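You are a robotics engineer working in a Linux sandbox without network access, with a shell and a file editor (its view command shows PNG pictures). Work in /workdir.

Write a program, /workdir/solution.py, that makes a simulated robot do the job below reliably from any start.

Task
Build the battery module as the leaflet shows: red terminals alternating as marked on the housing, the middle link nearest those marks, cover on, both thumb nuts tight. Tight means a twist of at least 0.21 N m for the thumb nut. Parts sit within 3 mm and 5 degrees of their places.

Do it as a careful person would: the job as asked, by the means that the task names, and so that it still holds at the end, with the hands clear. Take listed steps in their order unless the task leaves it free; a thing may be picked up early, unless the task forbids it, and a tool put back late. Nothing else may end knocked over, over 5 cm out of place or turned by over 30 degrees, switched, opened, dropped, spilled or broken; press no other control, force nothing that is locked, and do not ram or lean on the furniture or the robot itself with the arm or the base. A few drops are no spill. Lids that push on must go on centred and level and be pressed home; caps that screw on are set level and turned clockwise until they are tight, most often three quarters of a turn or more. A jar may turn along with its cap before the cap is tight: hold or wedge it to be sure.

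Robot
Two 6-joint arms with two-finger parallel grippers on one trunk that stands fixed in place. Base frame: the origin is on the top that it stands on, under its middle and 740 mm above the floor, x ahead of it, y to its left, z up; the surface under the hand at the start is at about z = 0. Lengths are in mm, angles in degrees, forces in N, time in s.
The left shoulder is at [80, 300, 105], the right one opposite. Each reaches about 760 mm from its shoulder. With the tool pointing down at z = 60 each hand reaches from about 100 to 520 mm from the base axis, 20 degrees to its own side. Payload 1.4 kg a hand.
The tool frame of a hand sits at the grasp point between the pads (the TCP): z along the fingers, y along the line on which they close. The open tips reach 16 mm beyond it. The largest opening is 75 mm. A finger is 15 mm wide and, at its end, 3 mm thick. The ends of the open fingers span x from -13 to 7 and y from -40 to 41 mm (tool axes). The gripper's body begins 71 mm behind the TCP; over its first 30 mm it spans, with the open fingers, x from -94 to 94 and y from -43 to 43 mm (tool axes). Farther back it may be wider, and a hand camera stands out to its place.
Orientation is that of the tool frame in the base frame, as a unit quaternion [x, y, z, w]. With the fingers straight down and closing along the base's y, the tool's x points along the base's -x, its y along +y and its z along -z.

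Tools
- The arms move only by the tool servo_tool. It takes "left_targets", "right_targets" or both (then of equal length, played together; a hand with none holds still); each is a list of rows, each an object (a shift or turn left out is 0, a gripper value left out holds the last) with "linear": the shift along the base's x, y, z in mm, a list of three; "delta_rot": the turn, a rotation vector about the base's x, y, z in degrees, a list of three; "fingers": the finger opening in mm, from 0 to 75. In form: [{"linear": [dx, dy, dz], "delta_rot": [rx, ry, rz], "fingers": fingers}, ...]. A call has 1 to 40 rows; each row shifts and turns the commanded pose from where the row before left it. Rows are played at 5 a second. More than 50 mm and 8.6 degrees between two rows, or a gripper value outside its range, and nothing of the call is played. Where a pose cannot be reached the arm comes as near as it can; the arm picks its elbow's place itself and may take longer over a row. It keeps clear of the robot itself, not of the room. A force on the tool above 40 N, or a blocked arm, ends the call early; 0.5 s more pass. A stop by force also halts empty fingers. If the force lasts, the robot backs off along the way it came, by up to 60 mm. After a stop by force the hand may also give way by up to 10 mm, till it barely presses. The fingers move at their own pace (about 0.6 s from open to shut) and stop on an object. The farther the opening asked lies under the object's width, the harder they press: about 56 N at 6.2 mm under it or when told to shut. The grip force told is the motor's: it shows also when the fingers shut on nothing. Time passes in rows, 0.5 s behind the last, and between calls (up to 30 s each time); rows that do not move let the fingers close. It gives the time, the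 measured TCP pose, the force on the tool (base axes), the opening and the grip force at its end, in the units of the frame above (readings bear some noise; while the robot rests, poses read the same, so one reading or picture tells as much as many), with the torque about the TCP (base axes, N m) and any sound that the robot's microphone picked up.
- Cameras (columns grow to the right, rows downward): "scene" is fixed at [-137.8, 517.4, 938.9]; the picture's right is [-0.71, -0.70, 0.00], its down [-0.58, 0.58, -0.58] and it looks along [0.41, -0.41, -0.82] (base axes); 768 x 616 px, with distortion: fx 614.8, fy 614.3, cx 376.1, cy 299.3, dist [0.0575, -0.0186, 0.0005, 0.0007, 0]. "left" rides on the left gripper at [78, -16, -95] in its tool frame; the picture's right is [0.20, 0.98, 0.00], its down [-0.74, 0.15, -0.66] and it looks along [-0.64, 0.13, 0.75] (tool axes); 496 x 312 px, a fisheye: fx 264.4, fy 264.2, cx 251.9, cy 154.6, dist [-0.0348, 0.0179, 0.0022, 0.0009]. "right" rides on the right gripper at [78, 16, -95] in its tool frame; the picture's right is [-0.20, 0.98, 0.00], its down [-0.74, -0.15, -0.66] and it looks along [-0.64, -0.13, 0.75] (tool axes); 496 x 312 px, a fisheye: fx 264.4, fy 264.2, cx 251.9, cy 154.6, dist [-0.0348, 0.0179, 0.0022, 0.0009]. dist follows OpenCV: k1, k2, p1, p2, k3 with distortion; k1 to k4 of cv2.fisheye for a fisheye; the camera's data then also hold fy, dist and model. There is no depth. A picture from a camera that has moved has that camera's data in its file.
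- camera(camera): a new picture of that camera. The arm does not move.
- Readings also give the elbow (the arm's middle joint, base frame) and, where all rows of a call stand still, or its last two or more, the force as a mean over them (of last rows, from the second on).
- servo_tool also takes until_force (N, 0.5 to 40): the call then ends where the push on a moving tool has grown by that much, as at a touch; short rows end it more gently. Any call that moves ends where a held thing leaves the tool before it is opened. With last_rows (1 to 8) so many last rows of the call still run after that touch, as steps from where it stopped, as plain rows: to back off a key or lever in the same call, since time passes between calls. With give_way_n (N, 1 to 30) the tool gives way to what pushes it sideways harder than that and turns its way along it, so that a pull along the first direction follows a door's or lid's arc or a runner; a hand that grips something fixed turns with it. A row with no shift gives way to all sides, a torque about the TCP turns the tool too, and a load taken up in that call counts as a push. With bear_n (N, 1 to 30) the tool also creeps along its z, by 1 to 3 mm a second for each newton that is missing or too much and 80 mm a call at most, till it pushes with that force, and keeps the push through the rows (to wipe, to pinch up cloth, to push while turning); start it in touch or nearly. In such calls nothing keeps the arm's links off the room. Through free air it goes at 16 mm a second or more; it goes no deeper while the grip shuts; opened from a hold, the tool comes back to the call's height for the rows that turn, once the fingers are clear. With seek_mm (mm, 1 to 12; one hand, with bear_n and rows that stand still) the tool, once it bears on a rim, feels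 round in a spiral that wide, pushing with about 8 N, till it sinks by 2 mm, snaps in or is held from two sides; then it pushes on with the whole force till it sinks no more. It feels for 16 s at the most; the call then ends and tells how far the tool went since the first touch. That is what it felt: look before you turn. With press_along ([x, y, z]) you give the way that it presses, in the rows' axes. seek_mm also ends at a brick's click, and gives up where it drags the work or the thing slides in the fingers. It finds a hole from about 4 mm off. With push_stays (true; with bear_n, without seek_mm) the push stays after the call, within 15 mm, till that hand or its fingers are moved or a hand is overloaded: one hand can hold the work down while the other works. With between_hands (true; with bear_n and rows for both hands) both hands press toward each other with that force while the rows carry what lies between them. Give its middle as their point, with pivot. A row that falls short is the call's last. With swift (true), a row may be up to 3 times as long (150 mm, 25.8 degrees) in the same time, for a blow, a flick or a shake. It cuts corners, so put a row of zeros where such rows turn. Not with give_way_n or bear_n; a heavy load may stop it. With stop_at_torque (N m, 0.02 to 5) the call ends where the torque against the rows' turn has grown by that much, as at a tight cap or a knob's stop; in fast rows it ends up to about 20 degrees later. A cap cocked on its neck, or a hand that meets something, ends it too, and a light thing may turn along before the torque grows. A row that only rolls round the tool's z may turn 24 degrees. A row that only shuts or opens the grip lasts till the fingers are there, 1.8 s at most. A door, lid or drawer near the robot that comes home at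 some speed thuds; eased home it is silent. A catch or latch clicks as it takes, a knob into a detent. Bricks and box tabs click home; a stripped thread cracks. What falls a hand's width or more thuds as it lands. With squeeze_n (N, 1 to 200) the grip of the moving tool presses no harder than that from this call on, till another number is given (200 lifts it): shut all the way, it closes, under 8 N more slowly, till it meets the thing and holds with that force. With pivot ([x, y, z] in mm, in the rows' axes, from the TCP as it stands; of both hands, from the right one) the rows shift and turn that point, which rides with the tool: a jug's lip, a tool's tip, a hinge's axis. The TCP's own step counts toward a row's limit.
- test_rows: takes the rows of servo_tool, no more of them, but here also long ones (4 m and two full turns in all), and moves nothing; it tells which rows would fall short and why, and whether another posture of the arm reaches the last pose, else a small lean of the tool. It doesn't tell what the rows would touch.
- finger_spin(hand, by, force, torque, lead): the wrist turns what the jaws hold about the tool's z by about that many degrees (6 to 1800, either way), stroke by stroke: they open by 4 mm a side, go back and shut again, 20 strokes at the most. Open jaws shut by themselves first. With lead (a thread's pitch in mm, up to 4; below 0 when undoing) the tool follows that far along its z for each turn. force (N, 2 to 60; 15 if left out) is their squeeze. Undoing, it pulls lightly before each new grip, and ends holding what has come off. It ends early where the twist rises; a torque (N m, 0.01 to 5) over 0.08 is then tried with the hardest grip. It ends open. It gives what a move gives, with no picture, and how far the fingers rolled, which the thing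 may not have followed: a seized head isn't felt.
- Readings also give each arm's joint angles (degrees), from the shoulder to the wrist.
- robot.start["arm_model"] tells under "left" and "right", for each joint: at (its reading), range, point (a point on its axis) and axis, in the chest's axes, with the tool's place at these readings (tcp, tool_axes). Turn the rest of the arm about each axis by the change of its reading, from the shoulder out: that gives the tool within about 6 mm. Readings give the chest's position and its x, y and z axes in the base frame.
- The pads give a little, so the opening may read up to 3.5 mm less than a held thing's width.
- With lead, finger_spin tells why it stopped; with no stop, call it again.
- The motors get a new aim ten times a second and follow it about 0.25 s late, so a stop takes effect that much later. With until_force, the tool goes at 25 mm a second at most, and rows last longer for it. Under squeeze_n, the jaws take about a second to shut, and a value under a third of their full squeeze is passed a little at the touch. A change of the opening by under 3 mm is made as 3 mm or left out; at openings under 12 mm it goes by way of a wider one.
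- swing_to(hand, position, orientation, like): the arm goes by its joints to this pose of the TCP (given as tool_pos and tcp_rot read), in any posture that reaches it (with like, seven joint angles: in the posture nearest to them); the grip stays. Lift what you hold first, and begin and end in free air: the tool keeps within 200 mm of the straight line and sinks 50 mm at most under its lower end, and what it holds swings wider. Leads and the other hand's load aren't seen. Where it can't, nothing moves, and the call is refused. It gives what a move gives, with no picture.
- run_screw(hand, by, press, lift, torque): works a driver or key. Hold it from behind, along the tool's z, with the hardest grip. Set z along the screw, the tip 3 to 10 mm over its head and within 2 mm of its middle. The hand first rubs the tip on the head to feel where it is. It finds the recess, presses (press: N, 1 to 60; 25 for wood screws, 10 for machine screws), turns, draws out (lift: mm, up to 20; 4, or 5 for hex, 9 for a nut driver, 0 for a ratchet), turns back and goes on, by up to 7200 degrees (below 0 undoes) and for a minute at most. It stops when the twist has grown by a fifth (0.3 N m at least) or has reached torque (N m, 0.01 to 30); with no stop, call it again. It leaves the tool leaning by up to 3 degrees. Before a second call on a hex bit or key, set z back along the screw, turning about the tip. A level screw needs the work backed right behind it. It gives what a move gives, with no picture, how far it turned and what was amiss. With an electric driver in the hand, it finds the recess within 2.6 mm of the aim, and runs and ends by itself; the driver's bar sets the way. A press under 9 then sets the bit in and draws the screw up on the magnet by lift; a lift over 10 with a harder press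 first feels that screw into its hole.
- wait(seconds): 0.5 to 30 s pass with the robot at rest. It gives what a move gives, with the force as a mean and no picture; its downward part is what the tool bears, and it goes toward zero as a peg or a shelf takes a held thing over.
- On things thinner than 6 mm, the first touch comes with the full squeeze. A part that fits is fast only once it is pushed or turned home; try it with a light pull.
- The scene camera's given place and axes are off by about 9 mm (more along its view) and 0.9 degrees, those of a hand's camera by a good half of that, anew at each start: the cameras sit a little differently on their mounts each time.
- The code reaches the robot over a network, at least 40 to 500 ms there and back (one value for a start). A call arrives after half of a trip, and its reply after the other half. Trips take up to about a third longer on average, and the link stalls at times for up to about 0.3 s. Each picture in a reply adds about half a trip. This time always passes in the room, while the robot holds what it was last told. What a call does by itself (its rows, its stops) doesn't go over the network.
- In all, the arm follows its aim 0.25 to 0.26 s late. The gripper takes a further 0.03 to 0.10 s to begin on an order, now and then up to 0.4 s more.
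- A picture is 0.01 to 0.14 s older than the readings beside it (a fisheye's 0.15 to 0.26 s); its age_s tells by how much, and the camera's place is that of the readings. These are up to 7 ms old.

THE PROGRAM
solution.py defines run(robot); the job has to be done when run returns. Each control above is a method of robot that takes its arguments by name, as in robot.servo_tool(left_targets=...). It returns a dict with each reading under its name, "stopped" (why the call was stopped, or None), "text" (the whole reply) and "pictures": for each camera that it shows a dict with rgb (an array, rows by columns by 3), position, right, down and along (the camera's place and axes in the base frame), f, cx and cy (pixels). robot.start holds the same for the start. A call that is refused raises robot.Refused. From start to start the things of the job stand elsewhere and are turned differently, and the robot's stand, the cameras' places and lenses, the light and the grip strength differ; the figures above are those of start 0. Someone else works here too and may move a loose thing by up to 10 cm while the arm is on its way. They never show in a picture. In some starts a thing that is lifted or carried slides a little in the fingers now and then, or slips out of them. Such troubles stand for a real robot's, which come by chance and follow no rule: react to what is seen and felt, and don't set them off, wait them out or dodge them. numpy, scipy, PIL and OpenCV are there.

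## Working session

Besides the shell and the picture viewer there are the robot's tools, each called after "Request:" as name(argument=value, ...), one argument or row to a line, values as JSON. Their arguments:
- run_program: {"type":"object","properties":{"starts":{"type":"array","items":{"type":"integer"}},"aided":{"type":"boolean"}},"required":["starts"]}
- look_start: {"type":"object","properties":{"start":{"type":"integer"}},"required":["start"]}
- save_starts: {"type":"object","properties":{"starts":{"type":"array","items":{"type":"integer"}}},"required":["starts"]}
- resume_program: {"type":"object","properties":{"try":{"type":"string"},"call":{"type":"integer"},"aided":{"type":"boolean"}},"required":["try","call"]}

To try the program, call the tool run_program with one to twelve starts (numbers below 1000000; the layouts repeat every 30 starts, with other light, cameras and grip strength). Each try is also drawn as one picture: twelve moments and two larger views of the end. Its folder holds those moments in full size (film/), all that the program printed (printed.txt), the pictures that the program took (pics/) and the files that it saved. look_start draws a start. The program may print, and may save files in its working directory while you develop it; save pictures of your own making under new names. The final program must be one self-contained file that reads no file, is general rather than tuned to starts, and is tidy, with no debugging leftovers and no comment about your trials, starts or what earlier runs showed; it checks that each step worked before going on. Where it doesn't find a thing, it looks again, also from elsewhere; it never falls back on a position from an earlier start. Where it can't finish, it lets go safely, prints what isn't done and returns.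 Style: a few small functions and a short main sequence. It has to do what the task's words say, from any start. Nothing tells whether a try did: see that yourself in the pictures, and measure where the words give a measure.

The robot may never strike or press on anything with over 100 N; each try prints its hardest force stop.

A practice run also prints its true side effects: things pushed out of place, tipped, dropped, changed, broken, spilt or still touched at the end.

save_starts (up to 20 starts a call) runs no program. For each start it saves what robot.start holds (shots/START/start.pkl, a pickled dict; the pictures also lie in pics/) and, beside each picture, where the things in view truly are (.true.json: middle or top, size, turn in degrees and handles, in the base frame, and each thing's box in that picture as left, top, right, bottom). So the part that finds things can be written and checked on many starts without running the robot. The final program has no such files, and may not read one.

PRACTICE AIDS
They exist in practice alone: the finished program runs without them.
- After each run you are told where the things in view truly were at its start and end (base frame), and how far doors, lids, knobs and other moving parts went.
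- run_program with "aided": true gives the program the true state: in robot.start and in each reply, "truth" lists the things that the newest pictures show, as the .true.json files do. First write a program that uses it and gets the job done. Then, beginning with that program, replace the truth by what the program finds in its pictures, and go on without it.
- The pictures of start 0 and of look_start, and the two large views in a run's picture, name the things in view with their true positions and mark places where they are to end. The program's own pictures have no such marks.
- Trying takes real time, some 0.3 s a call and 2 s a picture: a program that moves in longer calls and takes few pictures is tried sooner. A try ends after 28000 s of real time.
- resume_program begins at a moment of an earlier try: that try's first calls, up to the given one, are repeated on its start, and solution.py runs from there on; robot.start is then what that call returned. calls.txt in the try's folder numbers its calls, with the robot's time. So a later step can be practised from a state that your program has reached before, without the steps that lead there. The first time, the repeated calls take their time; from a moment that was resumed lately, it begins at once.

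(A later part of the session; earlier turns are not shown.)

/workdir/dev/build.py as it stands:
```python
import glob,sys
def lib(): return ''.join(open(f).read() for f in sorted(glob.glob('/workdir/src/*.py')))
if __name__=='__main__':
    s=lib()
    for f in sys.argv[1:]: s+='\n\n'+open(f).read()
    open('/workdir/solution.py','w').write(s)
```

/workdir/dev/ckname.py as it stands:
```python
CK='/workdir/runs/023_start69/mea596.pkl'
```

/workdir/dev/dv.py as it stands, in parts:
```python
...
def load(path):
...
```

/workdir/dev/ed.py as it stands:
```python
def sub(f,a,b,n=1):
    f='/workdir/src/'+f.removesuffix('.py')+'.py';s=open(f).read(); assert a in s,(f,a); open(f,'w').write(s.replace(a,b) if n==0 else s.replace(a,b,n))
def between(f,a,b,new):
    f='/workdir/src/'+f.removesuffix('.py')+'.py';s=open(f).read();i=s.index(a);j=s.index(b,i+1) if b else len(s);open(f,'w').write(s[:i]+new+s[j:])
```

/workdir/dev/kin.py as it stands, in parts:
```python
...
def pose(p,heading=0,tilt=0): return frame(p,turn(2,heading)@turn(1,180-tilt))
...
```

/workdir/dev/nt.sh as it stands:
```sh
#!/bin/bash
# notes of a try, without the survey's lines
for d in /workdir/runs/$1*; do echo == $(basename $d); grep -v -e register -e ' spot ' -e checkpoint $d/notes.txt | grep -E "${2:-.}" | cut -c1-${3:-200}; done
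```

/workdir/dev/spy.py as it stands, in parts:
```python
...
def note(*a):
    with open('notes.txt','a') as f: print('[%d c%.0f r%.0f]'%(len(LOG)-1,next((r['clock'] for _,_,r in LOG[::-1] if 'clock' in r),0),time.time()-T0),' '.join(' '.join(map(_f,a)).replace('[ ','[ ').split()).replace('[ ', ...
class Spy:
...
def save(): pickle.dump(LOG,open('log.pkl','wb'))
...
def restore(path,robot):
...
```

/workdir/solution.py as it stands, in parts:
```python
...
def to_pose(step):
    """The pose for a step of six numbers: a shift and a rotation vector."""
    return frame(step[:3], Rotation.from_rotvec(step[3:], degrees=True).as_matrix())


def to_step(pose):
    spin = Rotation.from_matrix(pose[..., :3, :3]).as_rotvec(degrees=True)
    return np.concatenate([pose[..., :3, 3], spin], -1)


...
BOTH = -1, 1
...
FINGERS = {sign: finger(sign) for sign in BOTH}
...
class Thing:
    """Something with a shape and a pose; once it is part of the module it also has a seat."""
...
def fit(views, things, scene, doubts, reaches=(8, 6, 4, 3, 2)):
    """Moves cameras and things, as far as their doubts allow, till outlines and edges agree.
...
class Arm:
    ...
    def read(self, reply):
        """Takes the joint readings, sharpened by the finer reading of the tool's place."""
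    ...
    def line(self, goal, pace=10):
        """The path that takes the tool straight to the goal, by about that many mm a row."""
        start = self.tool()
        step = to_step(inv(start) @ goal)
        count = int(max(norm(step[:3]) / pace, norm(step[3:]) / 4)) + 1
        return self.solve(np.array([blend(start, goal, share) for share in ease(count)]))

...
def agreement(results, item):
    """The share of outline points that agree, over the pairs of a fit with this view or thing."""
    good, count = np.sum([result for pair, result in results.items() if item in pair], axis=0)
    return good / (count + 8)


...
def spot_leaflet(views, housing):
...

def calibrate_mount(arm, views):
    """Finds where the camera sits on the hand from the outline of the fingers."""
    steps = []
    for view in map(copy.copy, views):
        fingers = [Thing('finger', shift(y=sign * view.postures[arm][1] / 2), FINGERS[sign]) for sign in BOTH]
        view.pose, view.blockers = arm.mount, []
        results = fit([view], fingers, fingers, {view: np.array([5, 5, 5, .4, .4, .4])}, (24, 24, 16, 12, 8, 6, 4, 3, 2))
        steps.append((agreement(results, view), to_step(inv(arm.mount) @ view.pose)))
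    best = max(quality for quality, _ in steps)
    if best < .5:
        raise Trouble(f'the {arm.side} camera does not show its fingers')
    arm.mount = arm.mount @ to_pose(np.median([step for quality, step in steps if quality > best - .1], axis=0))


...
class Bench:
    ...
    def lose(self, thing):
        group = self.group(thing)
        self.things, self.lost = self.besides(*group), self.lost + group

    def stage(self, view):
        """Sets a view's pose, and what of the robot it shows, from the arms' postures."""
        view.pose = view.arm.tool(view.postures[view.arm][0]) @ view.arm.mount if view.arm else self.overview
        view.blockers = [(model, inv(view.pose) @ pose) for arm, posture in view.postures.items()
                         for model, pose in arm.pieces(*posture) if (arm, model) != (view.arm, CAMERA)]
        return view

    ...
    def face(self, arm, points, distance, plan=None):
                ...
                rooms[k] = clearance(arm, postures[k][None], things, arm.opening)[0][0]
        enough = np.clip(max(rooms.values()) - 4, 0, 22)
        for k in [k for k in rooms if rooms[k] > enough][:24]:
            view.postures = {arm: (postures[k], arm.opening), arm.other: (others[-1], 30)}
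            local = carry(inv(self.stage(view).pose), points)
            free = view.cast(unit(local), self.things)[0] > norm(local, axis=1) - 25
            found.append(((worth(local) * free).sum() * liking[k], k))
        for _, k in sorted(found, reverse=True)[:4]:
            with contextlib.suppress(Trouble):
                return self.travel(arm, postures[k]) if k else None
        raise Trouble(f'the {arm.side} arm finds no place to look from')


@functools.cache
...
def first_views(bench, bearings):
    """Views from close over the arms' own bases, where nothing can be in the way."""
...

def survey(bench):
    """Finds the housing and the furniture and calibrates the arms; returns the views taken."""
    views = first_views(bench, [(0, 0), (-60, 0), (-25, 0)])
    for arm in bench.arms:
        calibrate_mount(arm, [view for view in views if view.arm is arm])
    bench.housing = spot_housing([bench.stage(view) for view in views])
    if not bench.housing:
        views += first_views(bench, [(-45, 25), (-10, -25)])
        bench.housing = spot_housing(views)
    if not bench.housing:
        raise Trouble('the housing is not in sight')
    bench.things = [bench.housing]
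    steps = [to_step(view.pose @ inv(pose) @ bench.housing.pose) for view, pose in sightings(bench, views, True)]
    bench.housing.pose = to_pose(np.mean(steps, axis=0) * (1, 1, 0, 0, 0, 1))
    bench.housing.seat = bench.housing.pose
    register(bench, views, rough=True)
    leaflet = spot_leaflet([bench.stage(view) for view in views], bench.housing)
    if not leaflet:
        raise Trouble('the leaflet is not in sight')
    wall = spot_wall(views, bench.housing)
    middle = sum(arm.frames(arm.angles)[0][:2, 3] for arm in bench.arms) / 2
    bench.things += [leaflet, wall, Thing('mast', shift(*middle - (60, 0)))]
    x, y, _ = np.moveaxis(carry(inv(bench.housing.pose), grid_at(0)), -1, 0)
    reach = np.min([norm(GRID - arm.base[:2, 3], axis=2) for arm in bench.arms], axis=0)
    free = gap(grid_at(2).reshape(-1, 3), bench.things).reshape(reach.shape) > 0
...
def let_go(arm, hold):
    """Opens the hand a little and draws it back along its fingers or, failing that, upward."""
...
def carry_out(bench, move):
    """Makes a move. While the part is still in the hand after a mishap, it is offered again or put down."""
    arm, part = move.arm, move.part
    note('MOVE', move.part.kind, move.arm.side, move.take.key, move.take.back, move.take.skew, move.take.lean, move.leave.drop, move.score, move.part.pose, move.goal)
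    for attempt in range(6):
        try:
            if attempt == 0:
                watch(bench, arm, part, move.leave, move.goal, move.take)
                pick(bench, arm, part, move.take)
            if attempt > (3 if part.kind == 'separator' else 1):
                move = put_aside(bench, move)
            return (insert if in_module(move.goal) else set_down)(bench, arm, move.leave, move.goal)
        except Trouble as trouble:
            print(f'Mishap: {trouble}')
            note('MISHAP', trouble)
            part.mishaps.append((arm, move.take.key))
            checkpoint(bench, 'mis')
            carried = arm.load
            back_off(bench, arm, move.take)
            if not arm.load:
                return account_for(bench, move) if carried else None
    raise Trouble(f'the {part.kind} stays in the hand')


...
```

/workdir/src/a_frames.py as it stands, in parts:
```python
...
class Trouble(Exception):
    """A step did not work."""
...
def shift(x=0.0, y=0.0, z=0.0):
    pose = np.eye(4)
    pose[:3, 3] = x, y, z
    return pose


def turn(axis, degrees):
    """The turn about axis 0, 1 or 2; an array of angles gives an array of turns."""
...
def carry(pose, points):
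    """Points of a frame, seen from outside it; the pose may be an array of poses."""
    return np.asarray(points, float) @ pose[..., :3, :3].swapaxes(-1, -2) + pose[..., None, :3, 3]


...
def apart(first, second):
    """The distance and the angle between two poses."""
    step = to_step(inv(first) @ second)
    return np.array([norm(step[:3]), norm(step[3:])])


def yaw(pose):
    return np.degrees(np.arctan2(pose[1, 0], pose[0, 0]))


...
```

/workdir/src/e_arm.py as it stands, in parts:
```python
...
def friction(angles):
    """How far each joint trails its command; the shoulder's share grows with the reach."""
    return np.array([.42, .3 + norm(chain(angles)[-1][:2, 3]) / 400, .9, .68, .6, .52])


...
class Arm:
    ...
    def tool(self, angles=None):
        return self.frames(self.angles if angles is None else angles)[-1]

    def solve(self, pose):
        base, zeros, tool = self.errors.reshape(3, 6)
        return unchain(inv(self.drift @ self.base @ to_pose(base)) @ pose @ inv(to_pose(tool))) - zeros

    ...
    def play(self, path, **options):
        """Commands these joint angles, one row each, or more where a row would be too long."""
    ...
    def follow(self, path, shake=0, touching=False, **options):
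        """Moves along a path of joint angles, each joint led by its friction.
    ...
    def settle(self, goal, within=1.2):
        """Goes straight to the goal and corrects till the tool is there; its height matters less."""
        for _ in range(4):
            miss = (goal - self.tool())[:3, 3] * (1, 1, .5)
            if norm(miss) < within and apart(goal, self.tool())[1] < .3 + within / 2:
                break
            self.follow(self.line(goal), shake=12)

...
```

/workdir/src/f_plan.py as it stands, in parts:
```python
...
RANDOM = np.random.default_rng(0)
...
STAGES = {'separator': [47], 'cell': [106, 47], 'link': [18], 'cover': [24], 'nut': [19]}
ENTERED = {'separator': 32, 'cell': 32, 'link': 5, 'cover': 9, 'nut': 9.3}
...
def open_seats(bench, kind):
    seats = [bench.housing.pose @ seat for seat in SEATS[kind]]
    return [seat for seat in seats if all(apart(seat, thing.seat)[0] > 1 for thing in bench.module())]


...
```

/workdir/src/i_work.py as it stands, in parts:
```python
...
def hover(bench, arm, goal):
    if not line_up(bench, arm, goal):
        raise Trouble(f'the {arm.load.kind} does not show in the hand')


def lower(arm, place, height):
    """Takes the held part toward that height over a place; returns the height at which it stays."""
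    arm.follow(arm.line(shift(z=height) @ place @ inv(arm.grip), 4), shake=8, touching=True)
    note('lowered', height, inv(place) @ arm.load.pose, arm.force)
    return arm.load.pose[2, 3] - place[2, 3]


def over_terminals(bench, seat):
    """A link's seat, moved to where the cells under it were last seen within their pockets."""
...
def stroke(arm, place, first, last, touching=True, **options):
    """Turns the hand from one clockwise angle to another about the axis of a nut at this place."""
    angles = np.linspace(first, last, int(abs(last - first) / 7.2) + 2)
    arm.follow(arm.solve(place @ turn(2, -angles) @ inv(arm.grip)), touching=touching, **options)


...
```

View /tmp/s.png

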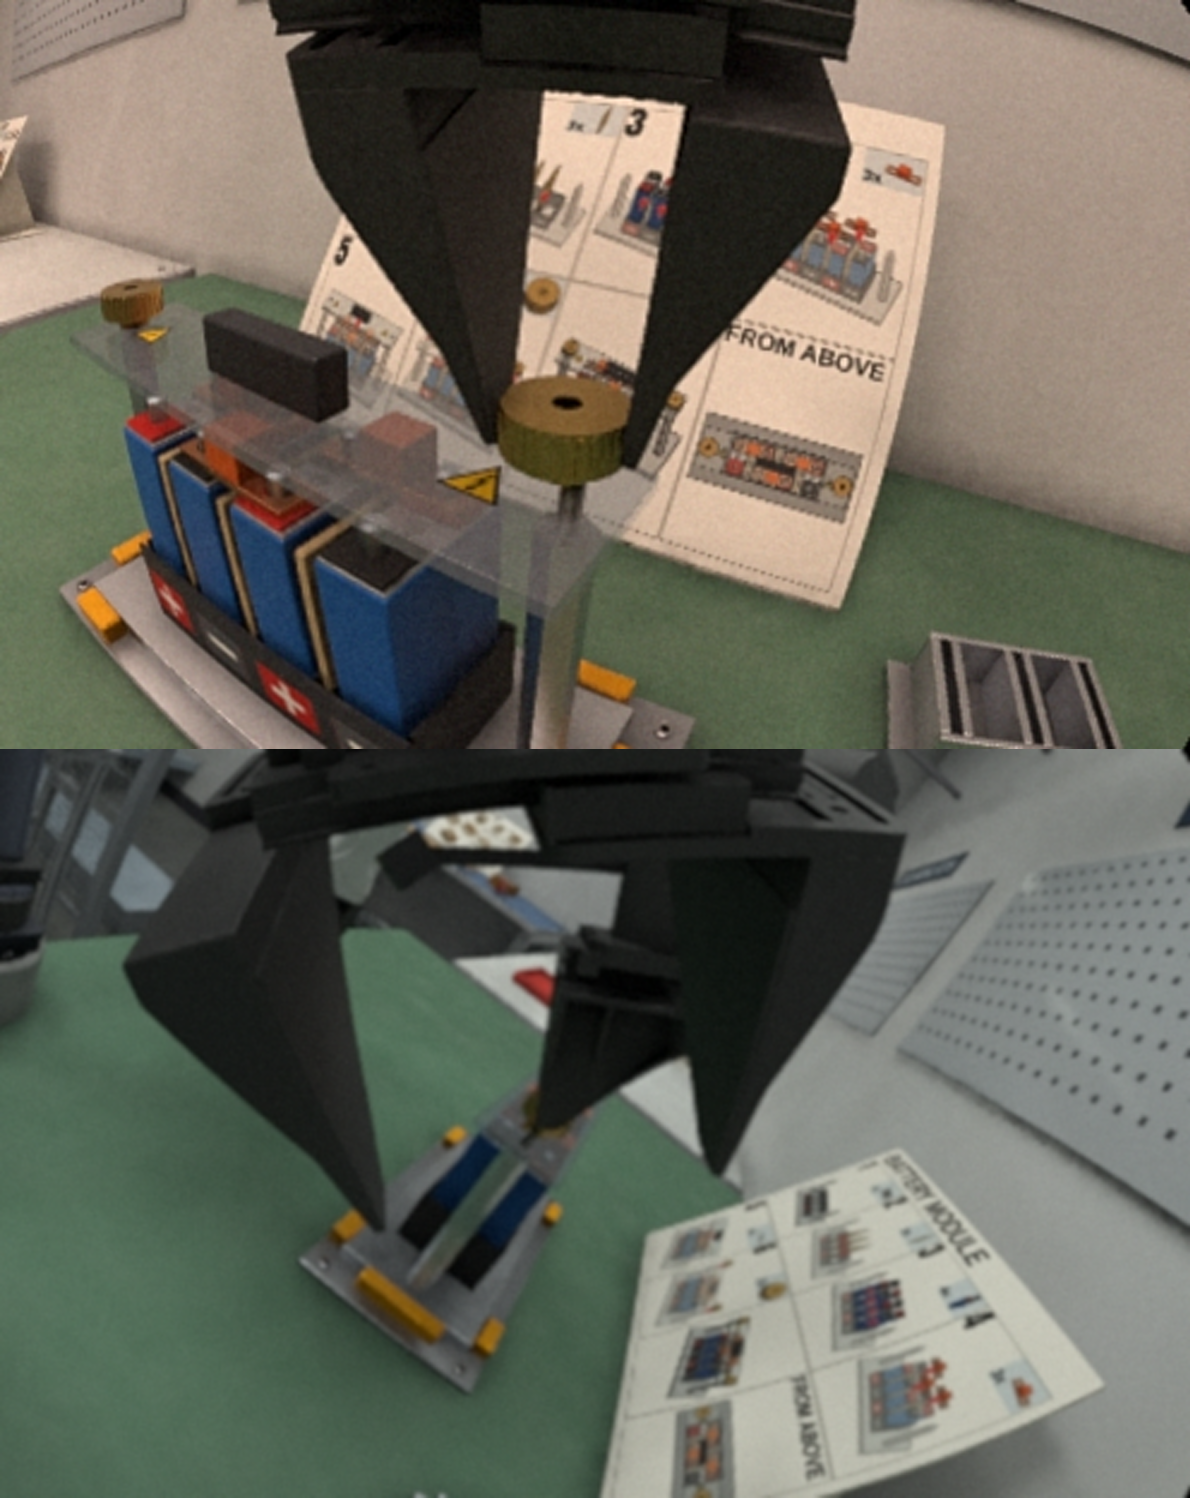

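```bash
cd /workdir/dev; cat > x10.py <<'E'
def H(arm,seat): return inv(seat)@arm.load.pose
def spiral(arm,spot,h,r0,r1,laps=2,shake=0):
    t=np.linspace(0,laps,laps*8+1);r=np.linspace(r0,r1,len(t))
    P=np.array([shift(x,y,h)@spot@inv(arm.grip) for x,y in zip(r*np.cos(t*2*np.pi),r*np.sin(t*2*np.pi))])
    path=arm.solve(P)
    if shake: arm.play(path+np.outer((-1.)**np.arange(len(t)),shake*friction(arm.angles)*(1,1,-1,1,1,1)))
    else: arm.follow(path,touching=True)
def run(robot):
    robot=Spy(robot)
    try:
        bench=restore(CK,robot)
        arm=next(a for a in bench.arms if a.load);nut=arm.load;nut.pose=arm.tool()@arm.grip
        seat=min(open_seats(bench,'nut'),key=lambda s:apart(s,nut.pose)[0]);seat=seat@turn(2,yaw(inv(seat)@nut.pose))
        res={}
        for rep in range(6):
            hover(bench,arm,shift(z=19)@seat)
            spot=shift(*RANDOM.normal(size=2)*(rep>0),0)@seat
            for s,(h,radii,sh) in enumerate([(6,(1,2.5,4,5.5,7),0),(3,(2,3.5,5,6.5,8),0),(6,(2,3.5,5,6.5,8),1.),(3,(2,4,6,8,10),1.5)]):
                arm.settle(shift(z=16)@spot@inv(arm.grip),1)
                lower(arm,spot,h);tr=[H(arm,seat)[:3,3]]
                for r0,r1 in itertools.pairwise(radii):
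                    if tr[-1][2]<8.5: break
                    spiral(arm,spot,h,r0,r1,2,sh);tr.append(H(arm,seat)[:3,3])
                lower(arm,spot,0);tr.append(H(arm,seat)[:3,3])
                note('TRIAL',rep,s,*[t.round(1) for t in tr])
                lower(arm,spot,18)
    except Trouble as e: print('TROUBLE',e);note('TROUBLE',e)
    finally:
        save();print('real',time.time()-T0)
E
python3 build.py spy.py x10.py ckname.py
```

```text
(no output)
```

Request:
resume_program(
  try="023_start69",
  call=596,
  aided=true,
)

```text
start 69: the program ran to its end; ended at 2072 s after 130 calls; force stops 0; side effects: none; picture: runs/026_start69/film.png
truly, at the start (base frame, mm): small cell middle [472.0, 411.0, 54.0], turned 142.0 degrees; small cell middle [589.0, 513.0, 54.0], turned -179.0 degrees; small cell middle [371.0, 628.0, 54.0], turned 70.0 degrees; small cell middle [186.0, 218.0, 54.0], turned -21.0 degrees; cell separator middle [474.0, -48.0, 55.0], turned -85.0 degrees; cell link middle [205.0, 77.0, 9.0], turned -122.0 degrees; cell separator middle [478.0, -90.0, 55.0], turned -85.0 degrees; cell link middle [228.0, -20.0, 9.0], turned 34.0 degrees; cell separator middle [481.0, -132.0, 55.0], turned -85.0 degrees; cell link middle [145.0, -226.0, 9.0], turned -50.0 degrees; module cover middle [157.0, 552.0, 13.0], turned 53.0 degrees; thumb nut middle [491.0, 80.0, 8.0], turned -16.0 degrees; thumb nut middle [138.0, 89.0, 8.0], turned -47.0 degrees; module housing middle [373.0, 200.0, 77.0], turned -90.0 degrees; slotted holder middle [478.0, -90.0, 17.0], turned -85.0 degrees; leaflet middle [637.0, 215.0, 133.0], turned -90.0 degrees
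truly, at the end (base frame, mm): small cell middle [373.0, 220.0, 70.0], turned 90.0 degrees; small cell middle [373.0, 257.0, 70.0], turned -90.0 degrees; small cell middle [373.0, 144.0, 70.0], turned 90.0 degrees; small cell middle [372.0, 182.0, 70.0], turned -90.0 degrees; cell separator middle [373.0, 238.0, 63.0], turned -90.0 degrees; cell link middle [357.0, 201.0, 123.0], turned -91.0 degrees; cell separator middle [373.0, 200.0, 63.0], turned -90.0 degrees; cell link middle [389.0, 162.0, 123.0], turned 91.0 degrees; cell separator middle [373.0, 163.0, 63.0], turned -90.0 degrees; cell link middle [388.0, 238.0, 123.0], turned 92.0 degrees; module cover middle [373.0, 201.0, 145.0], turned -91.0 degrees; thumb nut middle [373.0, 303.0, 145.0], turned -6.0 degrees; thumb nut middle [373.0, 97.0, 151.0], turned 1.0 degrees; module housing middle [373.0, 200.0, 77.0], turned -90.0 degrees; slotted holder middle [478.0, -90.0, 17.0], turned -85.0 degrees; leaflet middle [637.0, 215.0, 133.0], turned -90.0 degrees
TROUBLE stopped in row 4 (left hand): the held thing left the tool; the commanded pose is now the measured one
real 641.2699272632599
```

```bash
cd /workdir/dev; ./nt.sh 026_start69 'TRIAL|TROUB' 190 | cut -d' ' -f5- | sort -k2,2n -s
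```

```text
0 0 [0.9 1.2 10.4] [1.2 -1 10.3] [0.2 -1.2 6.2] [-0.8 -1.1 5.6]
1 0 [-1.3 -1 5.6] [-1.1 -1.1 5.1]
2 0 [-1 -0.9 5.1] [-1.2 -1.1 4.6]
3 0 [-2.3 -2.6 2.9] [-2.2 -2.9 2.5]
stopped in row 4 (left hand): the held thing left the tool; the commanded pose is now the measured one
0 1 [0.7 1.2 10.3] [0 -1.2 6.1] [-1.1 -1.3 5.5]
1 1 [-1.2 -1.1 5.8] [-0.8 -1 5.5]
2 1 [-1.4 -0.4 5.9] [-1.2 -0.7 5.9]
3 1 [-2.4 -2.7 4.2] [-3.4 -2.8 4.2]
0 2 [0.1 0.8 10.6] [0.1 -1.2 5.3] [-1.5 -1.3 5.7]
1 2 [-1.2 -0.9 6.8] [-0.9 -1 6.2]
2 2 [-1.2 -0.5 6.8] [-0.5 -0.6 6.4]
0 3 [-0.6 1.1 10.4] [0.3 -1.2 5.4] [-0.1 -1.1 5.7]
1 3 [-1.2 -0.9 7 ] [-0.6 -1.3 6.7]
2 3 [0.3 -0.3 7.5] [0.1 -0.6 7.3]
```

```bash
cd /workdir/dev; cat > e26.py <<'E'
from ed import *
between('i_work','def feel(','def stroke(','''def rub(arm, place, height, radii):
    """Like lower, but slides the part twice round the place, in a spiral from one radius to another."""
    circling = turn(2, np.arange(0, 721, 45))[:, :2, 0] * np.linspace(*radii, 17)[:, None]
    arm.follow(arm.solve(np.array([shift(x, y, height) @ place @ inv(arm.grip) for x, y in circling])), touching=True)
    note('rubbed', height, inv(place) @ arm.load.pose, arm.force)
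    return arm.load.pose[2, 3] - place[2, 3]


def feel(bench, arm, seat):
    """Taps the held part down at spots round its seat and rubs it about; yields the spots at which it enters.

    The spots spread along the line of sight, where the part's place is least sure.
    """
    part, height = arm.load, STAGES[arm.load.kind][-1]
    for tap in range(8):
        if tap % 2 == 0:
            hover(bench, arm, shift(z=height) @ seat)
            middle = over_terminals(bench, seat) if part.kind == 'link' else seat
        x, y, _ = carry(turn(2, 137.5 * tap), (np.sqrt(tap), 0, 0))[0]
        spot = shift(*carry(turn(2, yaw(arm.tool() @ turn(2, 90)) + 90), (1.5 * x, .7 * y, 0))[0]) @ middle
        arm.settle(shift(z=height - 3) @ spot @ inv(arm.grip), 1 if tap else .7)
        note('tap', tap, inv(seat) @ arm.load.pose, inv(seat) @ middle)
        reached = lower(arm, spot, height - 20)
        for radii in itertools.pairwise((2, 3.5, 5, 6.5)):
            if reached > ENTERED[part.kind]:
                reached = rub(arm, spot, height - 15, radii)
        aside = (part.pose - spot)[:2, 3]
        if reached <= ENTERED[part.kind] and norm(aside) < 5.5:
            yield shift(*aside) @ spot
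    raise Trouble(f'the {part.kind} does not go into its place')


''')
E
python3 e26.py; python3 build.py spy.py x4.py; cat x4.py | head
```

```text
_run=run
def run(robot):
    try: _run(Spy(robot))
    finally:
        save();print('real',time.time()-T0)
```

```bash
cd /workdir/dev; cat > e27.py <<'E'
from ed import *
between('g_find','def calibrate_mount(',None,'''def spot_mount(views, arm):
    """Where the camera sits on the hand, from the outline of the fingers, or None."""
    steps = []
    for view in (copy.copy(view) for view in views if view.arm is arm):
        fingers = [Thing('finger', shift(y=sign * view.postures[arm][1] / 2), FINGERS[sign]) for sign in BOTH]
        view.pose, view.blockers = arm.mount, []
        results = fit([view], fingers, fingers, {view: np.array([5, 5, 5, .4, .4, .4])}, (24, 24, 16, 12, 8, 6, 4, 3, 2))
        steps.append((agreement(results, view), to_step(inv(arm.mount) @ view.pose)))
    best = max(quality for quality, _ in steps)
    good = [step for quality, step in steps if quality > best - .1]
    return arm.mount @ to_pose(np.median(good, axis=0)) if best > .5 else None


''')
between('h_bench','def survey(','''    bench.things = [bench.housing]''','''def insist(bench, views, what, finder, *given):
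    """What a finder makes of the views; while that is nothing, views from other places are added."""
    for bearings in [], [(-45, 25), (-10, -25)], [(15, 10), (-70, 20)]:
        views += first_views(bench, bearings) if bearings else []
        if (found := finder([bench.stage(view) for view in views], *given)) is not None:
            return found
    raise Trouble(f'the {what} is not in sight')


def survey(bench):
    """Finds the housing and the furniture and calibrates the arms; returns the views taken."""
    views = first_views(bench, [(0, 0), (-60, 0), (-25, 0)])
    for arm in bench.arms:
        arm.mount = insist(bench, views, arm.side + ' hand', spot_mount, arm)
    bench.housing = insist(bench, views, 'housing', spot_housing)
''')
between('h_bench','''    leaflet = spot_leaflet(''','''    wall = ''','''    leaflet = insist(bench, views, 'leaflet', spot_leaflet, bench.housing)
''')
sub('i_work','''    raise Trouble(f'the {part.kind} stays in the hand')
''','''    with contextlib.suppress(Trouble):
        arm.follow(arm.line(shift(z=-part.pose[2, 3]) @ arm.tool(), 4), touching=True, until_force=10)
    let_go(arm, move.take)
    bench.lose(part)
''')
sub('i_work','''    """Makes a move. While the part is still in the hand after a mishap, it is offered again or put down."""''',
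'''    """Makes a move.

    A part that is still in the hand after a mishap is offered again, then put aside, at last lowered where it is.
    """''')
E
python3 e27.py; python3 build.py spy.py x4.py; python3 -c "import ast;ast.parse(open('/workdir/solution.py').read())"; grep -n "calibrate_mount" /workdir/src/*.py; python3 -m pyflakes /workdir/solution.py 2>/dev/null | head
```

```text
(no output)
```

Request:
run_program(
  starts=[92,110,99,98,112,97],
  aided=true,
)

```text
start 92: the program ran to its end; ended at 2283 s after 831 calls; force stops 0; side effects: none; picture: runs/027_start92/film.png
truly, at the start (base frame, mm): small cell middle [364.0, 250.0, 54.0], turned -27.0 degrees; small cell middle [154.0, 180.0, 54.0], turned -57.0 degrees; small cell middle [272.0, 76.0, 54.0], turned 123.0 degrees; small cell middle [468.0, -17.0, 54.0], turned 83.0 degrees; cell separator middle [444.0, -316.0, 55.0], turned -75.0 degrees; cell link middle [155.0, -299.0, 9.0], turned -75.0 degrees; cell separator middle [455.0, -357.0, 55.0], turned -75.0 degrees; cell link middle [358.0, -339.0, 9.0], turned -44.0 degrees; cell separator middle [466.0, -397.0, 55.0], turned -75.0 degrees; cell link middle [345.0, -411.0, 9.0], turned 33.0 degrees; module cover middle [156.0, -77.0, 13.0], turned 127.0 degrees; thumb nut middle [436.0, 169.0, 8.0], turned 150.0 degrees; thumb nut middle [265.0, -260.0, 8.0], turned 177.0 degrees; slotted holder middle [455.0, -357.0, 17.0], turned -75.0 degrees; module housing middle [373.0, -100.0, 77.0], turned -90.0 degrees; leaflet middle [638.0, -73.0, 133.0], turned -90.0 degrees
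truly, at the end (base frame, mm): small cell middle [373.0, -43.0, 70.0], turned -91.0 degrees; small cell middle [373.0, -119.0, 70.0], turned -90.0 degrees; small cell middle [373.0, -157.0, 70.0], turned 90.0 degrees; small cell middle [373.0, -81.0, 70.0], turned 90.0 degrees; cell separator middle [373.0, -62.0, 63.0], turned -90.0 degrees; cell link middle [390.0, -62.0, 123.0], turned -91.0 degrees; cell separator middle [373.0, -100.0, 63.0], turned -90.0 degrees; cell link middle [356.0, -100.0, 123.0], turned 91.0 degrees; cell separator middle [372.0, -138.0, 63.0], turned -90.0 degrees; cell link middle [390.0, -138.0, 123.0], turned 90.0 degrees; module cover middle [373.0, -100.0, 145.0], turned 90.0 degrees; thumb nut middle [373.0, 3.0, 145.0], turned 123.0 degrees; thumb nut middle [373.0, -203.0, 145.0], turned -127.0 degrees; slotted holder middle [455.0, -357.0, 17.0], turned -75.0 degrees; module housing middle [373.0, -100.0, 77.0], turned -90.0 degrees
Mishap: the right arm finds no place to look from
Mishap: the right arm finds no place to look from
Mishap: the right arm finds no place to look from
Nut tightened with 0.41 N m
Nut tightened with 0.51 N m
The module is built.
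real 2626.346601486206

start 110: the program ran to its end; ended at 1304 s after 437 calls; force stops 1, the hardest at 40 N; side effects: none; picture: runs/027_start110/film.png
truly, at the start (base frame, mm): small cell middle [13.0, 114.0, 54.0], turned 127.0 degrees; small cell middle [302.0, 73.0, 54.0], turned -164.0 degrees; small cell middle [150.0, -10.0, 54.0], turned 100.0 degrees; small cell middle [105.0, -81.0, 54.0], turned 82.0 degrees; cell separator middle [534.0, -170.0, 55.0], turned -56.0 degrees; cell link middle [358.0, -363.0, 9.0], turned -30.0 degrees; cell separator middle [557.0, -205.0, 55.0], turned -56.0 degrees; cell link middle [455.0, -340.0, 9.0], turned -15.0 degrees; cell separator middle [581.0, -240.0, 55.0], turned -56.0 degrees; cell link middle [333.0, -512.0, 9.0], turned 47.0 degrees; module cover middle [228.0, -192.0, 13.0], turned -57.0 degrees; thumb nut middle [218.0, 123.0, 8.0], turned 145.0 degrees; thumb nut middle [382.0, -304.0, 8.0], turned 135.0 degrees; slotted holder middle [557.0, -205.0, 17.0], turned -56.0 degrees; module housing middle [334.0, -90.0, 77.0], turned -45.0 degrees; leaflet middle [556.0, 67.0, 133.0], turned -44.0 degrees
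truly, at the end (base frame, mm): small cell middle [349.0, -105.0, 77.0], turned -45.0 degrees; small cell middle [376.0, -131.0, 79.0], turned 135.0 degrees; small cell middle [323.0, -78.0, 75.0], turned 135.0 degrees; small cell middle [296.0, -51.0, 73.0], turned -45.0 degrees; cell link middle [319.0, -52.0, 127.0], turned -45.0 degrees; cell separator middle [309.0, -65.0, 67.0], turned -45.0 degrees; cell link middle [371.0, -105.0, 130.0], turned -45.0 degrees; cell separator middle [363.0, -118.0, 71.0], turned -45.0 degrees; cell link middle [322.0, -101.0, 128.0], turned 135.0 degrees; module cover middle [333.0, -90.0, 151.0], turned -45.0 degrees; thumb nut middle [261.0, -16.0, 152.0], turned 43.0 degrees; thumb nut middle [382.0, -304.0, 8.0], turned 135.0 degrees; module housing middle [336.0, -91.0, 83.0], turned -45.0 degrees; slotted holder middle [557.0, -205.0, 17.0], turned -56.0 degrees
Mishap: a move fell short
Mishap: stopped in row 13 (left hand): the force on the tool passed its limit at 40 N (the readings are from after the stop); the commanded pose is now the measured one
Not done: not in sight: nut; 2 x nut not fitted
real 1333.5150957107544

start 99: the program ran to its end; ended at 2272 s after 786 calls; force stops 0; side effects: none; picture: runs/027_start99/film.png
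truly, at the start (base frame, mm): small cell middle [472.0, 411.0, 54.0], turned 142.0 degrees; small cell middle [589.0, 513.0, 54.0], turned -179.0 degrees; small cell middle [371.0, 628.0, 54.0], turned 70.0 degrees; small cell middle [186.0, 218.0, 54.0], turned -21.0 degrees; cell separator middle [474.0, -48.0, 55.0], turned -85.0 degrees; cell link middle [205.0, 77.0, 9.0], turned -122.0 degrees; cell separator middle [478.0, -90.0, 55.0], turned -85.0 degrees; cell link middle [228.0, -20.0, 9.0], turned 34.0 degrees; cell separator middle [481.0, -132.0, 55.0], turned -85.0 degrees; cell link middle [145.0, -226.0, 9.0], turned -50.0 degrees; module cover middle [157.0, 552.0, 13.0], turned 53.0 degrees; thumb nut middle [491.0, 80.0, 8.0], turned -16.0 degrees; thumb nut middle [138.0, 89.0, 8.0], turned -47.0 degrees; module housing middle [373.0, 200.0, 77.0], turned -90.0 degrees; slotted holder middle [478.0, -90.0, 17.0], turned -85.0 degrees; leaflet middle [637.0, 215.0, 133.0], turned -90.0 degrees
truly, at the end (base frame, mm): small cell middle [372.0, 219.0, 70.0], turned 90.0 degrees; small cell middle [373.0, 257.0, 70.0], turned -90.0 degrees; small cell middle [372.0, 143.0, 70.0], turned 90.0 degrees; small cell middle [372.0, 182.0, 70.0], turned -90.0 degrees; cell separator middle [373.0, 239.0, 63.0], turned -90.0 degrees; cell link middle [356.0, 201.0, 123.0], turned -92.0 degrees; cell separator middle [373.0, 200.0, 63.0], turned -90.0 degrees; cell link middle [389.0, 239.0, 123.0], turned 89.0 degrees; cell separator middle [373.0, 162.0, 63.0], turned -90.0 degrees; cell link middle [388.0, 162.0, 123.0], turned 89.0 degrees; module cover middle [372.0, 202.0, 145.0], turned -90.0 degrees; thumb nut middle [373.0, 97.0, 145.0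], turned -33.0 degrees; thumb nut middle [373.0, 303.0, 145.0], turned 36.0 degrees; module housing middle [373.0, 200.0, 77.0], turned -90.0 degrees; leaflet middle [637.0, 215.0, 133.0], turned -90.0 degrees; slotted holder middle [478.0, -90.0, 17.0], turned -85.0 degrees
Mishap: a move fell short
Nut tightened with 0.48 N m
Nut tightened with 0.42 N m
The module is built.
real 2395.838080406189

start 98: the program ran to its end; ended at 3097 s after 1245 calls; force stops 0; side effects: none; picture: runs/027_start98/film.png
truly, at the start (base frame, mm): small cell middle [14.0, 133.0, 54.0], turned -18.0 degrees; small cell middle [518.0, 453.0, 54.0], turned -77.0 degrees; small cell middle [167.0, 313.0, 54.0], turned -33.0 degrees; small cell middle [334.0, 437.0, 54.0], turned 29.0 degrees; cell separator middle [466.0, -74.0, 55.0], turned -122.0 degrees; cell link middle [270.0, -99.0, 9.0], turned -46.0 degrees; cell separator middle [444.0, -109.0, 55.0], turned -122.0 degrees; cell link middle [339.0, -90.0, 9.0], turned 78.0 degrees; cell separator middle [422.0, -145.0, 55.0], turned -122.0 degrees; cell link middle [176.0, -161.0, 9.0], turned 14.0 degrees; module cover middle [251.0, 158.0, 13.0], turned -89.0 degrees; thumb nut middle [491.0, 373.0, 8.0], turned 3.0 degrees; thumb nut middle [244.0, -21.0, 8.0], turned -97.0 degrees; module housing middle [373.0, 150.0, 77.0], turned -90.0 degrees; slotted holder middle [444.0, -109.0, 17.0], turned -122.0 degrees; leaflet middle [634.0, 122.0, 133.0], turned -89.0 degrees
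truly, at the end (base frame, mm): small cell middle [373.0, 170.0, 70.0], turned 90.0 degrees; small cell middle [373.0, 208.0, 70.0], turned -90.0 degrees; small cell middle [374.0, 94.0, 70.0], turned 90.0 degrees; small cell middle [373.0, 132.0, 70.0], turned -90.0 degrees; cell separator middle [374.0, 189.0, 63.0], turned -90.0 degrees; cell link middle [358.0, 151.0, 123.0], turned -90.0 degrees; cell separator middle [374.0, 151.0, 63.0], turned -90.0 degrees; cell link middle [390.0, 188.0, 123.0], turned 90.0 degrees; cell separator middle [374.0, 112.0, 63.0], turned -90.0 degrees; cell link middle [390.0, 113.0, 123.0], turned 90.0 degrees; module cover middle [375.0, 151.0, 145.0], turned -90.0 degrees; thumb nut middle [373.0, 47.0, 145.0], turned -23.0 degrees; thumb nut middle [373.0, 253.0, 145.0], turned -35.0 degrees; module housing middle [373.0, 150.0, 77.0], turned -90.0 degrees; slotted holder middle [444.0, -109.0, 17.0], turned -122.0 degrees
Mishap: the cell is no longer where it was
Mishap: a move fell short
Mishap: a move fell short
Nut tightened with 0.43 N m
Nut tightened with 0.46 N m
The module is built.
real 3525.3711018562317

start 112: the program ran to its end; ended at 1160 s after 407 calls; force stops 0; side effects: none; picture: runs/027_start112/film.png
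truly, at the start (base frame, mm): small cell middle [597.0, 337.0, 54.0], turned -147.0 degrees; small cell middle [165.0, 362.0, 54.0], turned -90.0 degrees; small cell middle [168.0, 38.0, 54.0], turned 159.0 degrees; small cell middle [274.0, 237.0, 54.0], turned -4.0 degrees; cell separator middle [452.0, -256.0, 55.0], turned -92.0 degrees; cell link middle [71.0, -77.0, 9.0], turned 112.0 degrees; cell separator middle [450.0, -298.0, 55.0], turned -92.0 degrees; cell link middle [282.0, -225.0, 9.0], turned 34.0 degrees; cell separator middle [449.0, -340.0, 55.0], turned -92.0 degrees; cell link middle [197.0, -411.0, 9.0], turned 40.0 degrees; module cover middle [256.0, -29.0, 13.0], turned -86.0 degrees; thumb nut middle [338.0, 280.0, 8.0], turned 171.0 degrees; thumb nut middle [161.0, -96.0, 8.0], turned 154.0 degrees; slotted holder middle [450.0, -298.0, 17.0], turned -92.0 degrees; leaflet middle [577.0, 45.0, 133.0], turned -86.0 degrees; module housing middle [373.0, 0.0, 77.0], turned -90.0 degrees
truly, at the end (base frame, mm): small cell middle [592.0, 327.0, 13.0], turned 124.0 degrees; small cell middle [373.0, -19.0, 70.0], turned -90.0 degrees; small cell middle [373.0, -57.0, 70.0], turned 90.0 degrees; small cell middle [373.0, 56.0, 70.0], turned -90.0 degrees; cell separator middle [373.0, 38.0, 63.0], turned -90.0 degrees; cell separator middle [373.0, -38.0, 63.0], turned -90.0 degrees; cell link middle [282.0, -225.0, 9.0], turned 34.0 degrees; cell separator middle [373.0, -1.0, 63.0], turned -90.0 degrees; cell link middle [197.0, -411.0, 9.0], turned 40.0 degrees; module cover middle [256.0, -29.0, 13.0], turned -86.0 degrees; thumb nut middle [338.0, 280.0, 8.0], turned 171.0 degrees; thumb nut middle [161.0, -96.0, 8.0], turned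 154.0 degrees; slotted holder middle [450.0, -298.0, 17.0], turned -92.0 degrees; module housing middle [373.0, 0.0, 77.0], turned -90.0 degrees
Mishap: the cell is not square between the fingers
Mishap: the cell is not square between the fingers
Mishap: the cell is not square between the fingers
Mishap: the cell is not square between the fingers
Mishap: the cell is not square between the fingers
Mishap: the cell is not square between the fingers
Mishap: the cell is no longer where it was
Mishap: the cell is no longer where it was
Mishap: the cell is not square between the fingers
Mishap: the cell is not square between the fingers
Mishap: a move fell short
Mishap: the cell is no longer where it was
Not done: not in sight: cell; 1 x cell not fitted; 3 x link not fitted; 1 x cover not fitted; 2 x nut not fitted
real 1043.4153294563293

start 97: the program ran to its end; ended at 2199 s after 752 calls; force stops 0; side effects: none; picture: runs/027_start97/film.png
truly, at the start (base frame, mm): small cell middle [423.0, 432.0, 54.0], turned 179.0 degrees; small cell middle [465.0, 315.0, 54.0], turned -152.0 degrees; small cell middle [311.0, 526.0, 54.0], turned -98.0 degrees; small cell middle [258.0, 405.0, 54.0], turned -115.0 degrees; cell separator middle [462.0, -52.0, 55.0], turned -91.0 degrees; cell link middle [124.0, 106.0, 9.0], turned 139.0 degrees; cell separator middle [461.0, -94.0, 55.0], turned -91.0 degrees; cell link middle [184.0, 34.0, 9.0], turned -30.0 degrees; cell separator middle [461.0, -136.0, 55.0], turned -91.0 degrees; cell link middle [137.0, -105.0, 9.0], turned 38.0 degrees; module cover middle [255.0, 248.0, 13.0], turned -92.0 degrees; thumb nut middle [458.0, 198.0, 8.0], turned -124.0 degrees; thumb nut middle [384.0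, 8.0, 8.0], turned 57.0 degrees; module housing middle [373.0, 200.0, 77.0], turned -90.0 degrees; leaflet middle [630.0, 256.0, 133.0], turned -96.0 degrees; slotted holder middle [461.0, -94.0, 17.0], turned -91.0 degrees
truly, at the end (base frame, mm): small cell middle [372.0, 219.0, 70.0], turned 90.0 degrees; small cell middle [372.0, 144.0, 70.0], turned 90.0 degrees; small cell middle [373.0, 182.0, 70.0], turned -91.0 degrees; small cell middle [373.0, 257.0, 70.0], turned -90.0 degrees; cell separator middle [373.0, 200.0, 63.0], turned -90.0 degrees; cell link middle [389.0, 239.0, 123.0], turned -90.0 degrees; cell separator middle [372.0, 238.0, 63.0], turned -90.0 degrees; cell link middle [388.0, 162.0, 123.0], turned 89.0 degrees; cell separator middle [373.0, 162.0, 63.0], turned -90.0 degrees; cell link middle [357.0, 200.0, 123.0], turned 91.0 degrees; module cover middle [372.0, 202.0, 145.0], turned -90.0 degrees; thumb nut middle [373.0, 97.0, 145.0], turned -37.0 degrees; thumb nut middle [373.0, 303.0, 145.0], turned 85.0 degrees; module housing middle [373.0, 200.0, 77.0], turned -90.0 degrees; leaflet middle [630.0, 256.0, 133.0], turned -96.0 degrees; slotted holder middle [461.0, -94.0, 17.0], turned -91.0 degrees
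Mishap: stopped in row 6 (left hand): the held thing left the tool; the commanded pose is now the measured one
Mishap: stopped in row 6 (left hand): the held thing left the tool; the commanded pose is now the measured one
Nut tightened with 0.42 N m
Nut tightened with 0.42 N m
The module is built.
real 2387.237048625946
```

```bash
cd /workdir/dev; ./nt.sh 027_start110 . 170 | awk '/MOVE nut/{f=1} f' | head -50; ./nt.sh 027_start112 'MOVE|MISH|gripped|locate' 170 | tail -62
```

```text
[358 c1046 r1034] MOVE nut left (15,0,26) 60 0 0 0 -4.97 [215.6 117.8 0 0 0 1.1] [260.7 -24.2 137.5 0 0 15.1]
[361 c1069 r1050] locate nut 0.55 36 [1.9 0.2 0 0 0 0 ] [0.1 -1.4 0.6 0.2 0 0 ]
[361 c1069 r1050] locate nut 0.55 36 [1.9 0.2 0 0 0 0 ] [0.1 -1.4 0.6 0.2 0 0 ]
[363 c1074 r1053] locate nut 0.57 45 [-2.4 -0.1 0 0 0 0 ] [0.1 -0.8 0.4 0.1 0 0 ]
[367 c1086 r1060] gripped 26.70 57.10 [-0.2 -0.6 0.1 0.1 -0.1 0 ]
[374 c1112 r1100] measure nut 0.59 [(23, 34), (114, 203), (9, 12), (106, 127)]
[374 c1112 r1102] measure nut 0.59 [(23, 34), (113, 203), (9, 12), (108, 127)]
[374 c1112 r1102] miss [-0.05 -1.6 -4.9 0.52 0.56 0.36] [-0.1 0 1 -0.1 0.2 0.1]
[376 c1123 r1113] tap 0 [0.5 -0.3 16.7 -0.2 0 0 ] [0 0 0 0 0 0.]
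[377 c1127 r1118] lowered -1 [-0.8 2.1 9.8 -1.3 -0.7 -0.1] [0.2 -0.9 3.2]
[378 c1131 r1124] rubbed 4 [0 0.9 5.3 0 0.1 -0.1] [0.3 -5.7 2.4]
[380 c1137 r1133] MISHAP a move fell short
[383 c1144 r1149] MISHAP stopped in row 13 (left hand): the force on the tool passed its limit at 40 N (the readings are from after the stop); the commanded pose is now t
[200 c559 r541] MOVE cell left (85,180,34) 60 0 0 0 -14.44 [598.3 336.8 0 0 0 174.5] [368.5 19.5 16 0 0 89.3]
[203 c568 r547] locate cell 0.36 127 [1.2 -0.4 0 0 0 0.7] [0 0.3 -0.1 -0.1 -0.1 0 ]
[203 c568 r547] locate cell 0.34 141 [3 0.7 0 0 0 -4.4] [0.2 -1.2 0.3 0.1 0 -0.2]
[205 c573 r550] locate cell 0.42 154 [-0.7 -1.2 0 0 0 0 ] [0.2 -1.5 0.5 0.1 0 -0.2]
[208 c582 r555] gripped 59.20 57.50 [0.3 0.4 0.9 0 0 0 ]
[208 c582 r555] MISHAP the cell is not square between the fingers
[213 c591 r565] MOVE cell left (85,180,46) 60 0 0 0 -16.52 [597.9 338.5 0 0 0 175.2] [368.5 19.5 16 0 0 89.3]
[216 c601 r571] locate cell 0.48 105 [1.8 -2.3 0 0 0 -0.2] [0.2 -1.2 0.1 0.2 0 -0.2]
[216 c601 r571] locate cell 0.56 103 [-2.7 -3.5 0 0 0 -16.4] [0.1 -0.7 0 0.1 0 -0.1]
[218 c605 r574] locate cell 0.51 138 [-2.1 -0.1 0 0 0 -0.1] [0.3 -2 0.3 0.1 0 -0.1]
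[221 c614 r579] gripped 59.00 58.10 [0.5 0.9 0.6 0 0.1 -0.1]
[221 c614 r579] MISHAP the cell is not square between the fingers
[226 c622 r588] MOVE cell left (85,180,58) 60 0 0 0 -19.49 [598.4 340.8 0 0 0 174.9] [307.4 418.4 0 0 0 163 ]
[230 c636 r595] locate cell 0.57 100 [0.9 -2.2 0 0 0 0 ] [0.4 -2.4 -0.3 0.3 0.1 -0.2]
[230 c636 r595] locate cell 0.31 100 [13.7 -4.7 0 0 0 10.8] [0.4 -2.4 -0.1 0.3 0.1 -0.1]
[232 c641 r598] locate cell 0.47 137 [-2.1 -0.2 0 0 0 0 ] [0 -0.2 0.1 0 0 -0.1]
[235 c650 r603] gripped 58.60 57.60 [1.2 0.2 0.3 0.1 0.1 0 ]
[235 c650 r603] MISHAP the cell is not square between the fingers
[240 c659 r615] MOVE cell left (85,180,34) 60 0 0 0 -20.07 [599.9 343.1 0 0 0 175 ] [368.5 19.5 16 0 0 89.3]
[244 c674 r622] locate cell 0.36 135 [2.4 -0.5 0 0 0 0.4] [-0.1 0.4 -0.1 -0.1 -0.1 -0.1]
[244 c674 r622] locate cell 0.37 134 [2.3 -0.9 0 0 0 3.9] [-0.1 0.8 -0.2 0 -0.1 -0.2]
[246 c678 r625] locate cell 0.43 154 [-1 -0.2 0 0 0 0 ] [0.1 -1 0.3 0.1 0 -0.2]
[249 c687 r629] gripped 58.60 57.50 [1.1 0.2 2.3 0.1 0 0 ]
[249 c687 r629] MISHAP the cell is not square between the fingers
[254 c696 r639] MOVE cell left (85,180,-2) 30 0 0 0 -15.54 [162.8 368 0 0 0 -91.9] [273 470.6 0 0 0 -20.4]
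[258 c712 r649] locate cell 0.76 180 [3.2 -0.1 0 0 0 1 ] [0 -2.3 2.8 0.2 0.1 0.1]
[258 c712 r649] locate cell 0.76 180 [3.2 -0.2 0 0 0 1.2] [0 -2.2 2.8 0.2 0.1 0.1]
[260 c716 r651] locate cell 0.79 177 [-0.1 0.1 0 0 0 0 ] [0 0 0 0 0 -0.]
[263 c725 r656] gripped 55.60 57.70 [0 -0.4 -0.3 0 0 0.1]
[271 c748 r681] MOVE cell left (89,90,42) 60 0 0 17 -11.54 [273 470.6 0 0 0 -20.4] [368 -18.8 16 0 0 -90.7]
[275 c762 r690] locate cell 0.61 101 [-3.4 1.7 0 0 0 0.6] [0.3 -1.6 0.3 0.4 0 -0.4]
[275 c762 r690] locate cell 0.63 98 [-3.4 0.4 0 0 0 1 ] [0.3 -2 0.4 0.4 0 -0.4]
[277 c766 r693] locate cell 0.59 110 [1.9 -5.3 0 0 0 -0.4] [0.1 -0.7 0.1 0.3 0.1 0 ]
[280 c775 r697] gripped 25.60 57.90 [0.2 -0.9 -0.2 0 0 0 ]
[297 c820 r750] MOVE cell left (85,180,30) 60 0 0 0 -23.37 [598.6 343.9 0 0 0 175.3] [282.7 381.3 0 0 0 -136.2]
[301 c842 r763] locate cell 0.33 145 [0.9 -0.7 0 0 0 0.7] [0.1 -1.4 0.5 0.1 -0.1 -0.1]
[301 c842 r763] locate cell 0.38 144 [1.5 -2 0 0 0 10.5] [0.3 -3.2 1.1 0.3 0 -0.1]
[301 c842 r763] MISHAP the cell is no longer where it was
[306 c852 r769] MOVE cell left (89,270,34) 60 0 0 17 -10.31 [576.7 350.7 0 0 0 122.6] [368.5 19.5 16 0 0 89.3]
[310 c867 r778] locate cell 0.23 117 [-2.9 -16.6 0 0 0 -2.1] [0.1 -0.9 0.3 0 0.1 -0.2]
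[310 c867 r778] locate cell 0.27 123 [0 -4 0 0 0 8.7] [0 -0.2 0.1 0.1 0 0 ]
[310 c867 r778] MISHAP the cell is no longer where it was
[315 c876 r793] MOVE cell left (85,180,58) 60 0 0 0 -23.50 [596.2 343.1 0 0 0 179.2] [328.5 403.9 0 0 0 163.5]
[319 c893 r802] locate cell 0.62 123 [0.1 -1.9 0 0 0 0 ] [0.2 -1.4 -0.2 0.2 0.1 -0.2]
[319 c893 r802] locate cell 0.62 124 [-4.8 -2.9 0 0 0 -20.4] [0.2 -1.3 -0.2 0.2 0.1 -0.2]
[321 c897 r805] locate cell 0.48 139 [-1.6 -1.1 0 0 0 0 ] [0.2 -1.1 0 0.1 0 -0.1]
[324 c906 r809] gripped 59.40 57.30 [1.5 0.1 -0.4 0.2 0.1 0 ]
[324 c906 r809] MISHAP the cell is not square between the fingers
[329 c914 r820] MOVE cell left (85,180,46) 60 0 0 0 -25.47 [597.7 346 0 0 0 179.2] [368.5 19.5 16 0 0 89.3]
[333 c928 r828] locate cell 0.51 108 [1.8 0.9 0 0 0 0.3] [0.2 -0.9 0.1 0.1 0 -0.2]
[333 c928 r828] locate cell 0.55 109 [2 1.6 0 0 0 -7.8] [0.1 -0.6 0 0.1 0 -0.3]
[335 c933 r831] locate cell 0.53 134 [-1.2 -1.2 0 0 0 0 ] [0.4 -2.5 0.4 0.2 0 -0.1]
[338 c942 r835] gripped 59.60 58.00 [-0.3 0.5 1.2 0 0 -0.1]
[338 c942 r835] MISHAP the cell is not square between the fingers
[343 c951 r847] MOVE cell left (85,180,66) 60 0 0 0 -27.45 [597 346.3 0 0 0 179.5] [452.3 489.8 0 0 0 -164.2]
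[347 c975 r862] locate cell 0.55 116 [0.7 -0.1 0 0 0 0.2] [0.2 -0.8 -0.2 0.1 0.1 -0.3]
[347 c975 r862] locate cell 0.66 111 [-4.4 -0.9 0 0 0 32 ] [0.3 -1.5 -0.5 0.2 0.1 -0.3]
[349 c982 r865] MISHAP a move fell short
[352 c985 r875] MOVE cell left (89,90,34) 60 0 -12 0 -22 [601.5 347.2 0 0 0 -148.5] [222 421 0 0 0 -115.8]
[357 c1009 r894] locate cell 0.15 128 [23.9 0.3 0 0 0 0.2] [0 -0.6 0.3 0.1 0 0.1]
[357 c1009 r894] locate cell 0.14 129 [23.9 0.2 0 0 0 0.4] [0 -0.6 0.3 0.1 0 0.1]
[357 c1009 r894] MISHAP the cell is no longer where it was
```

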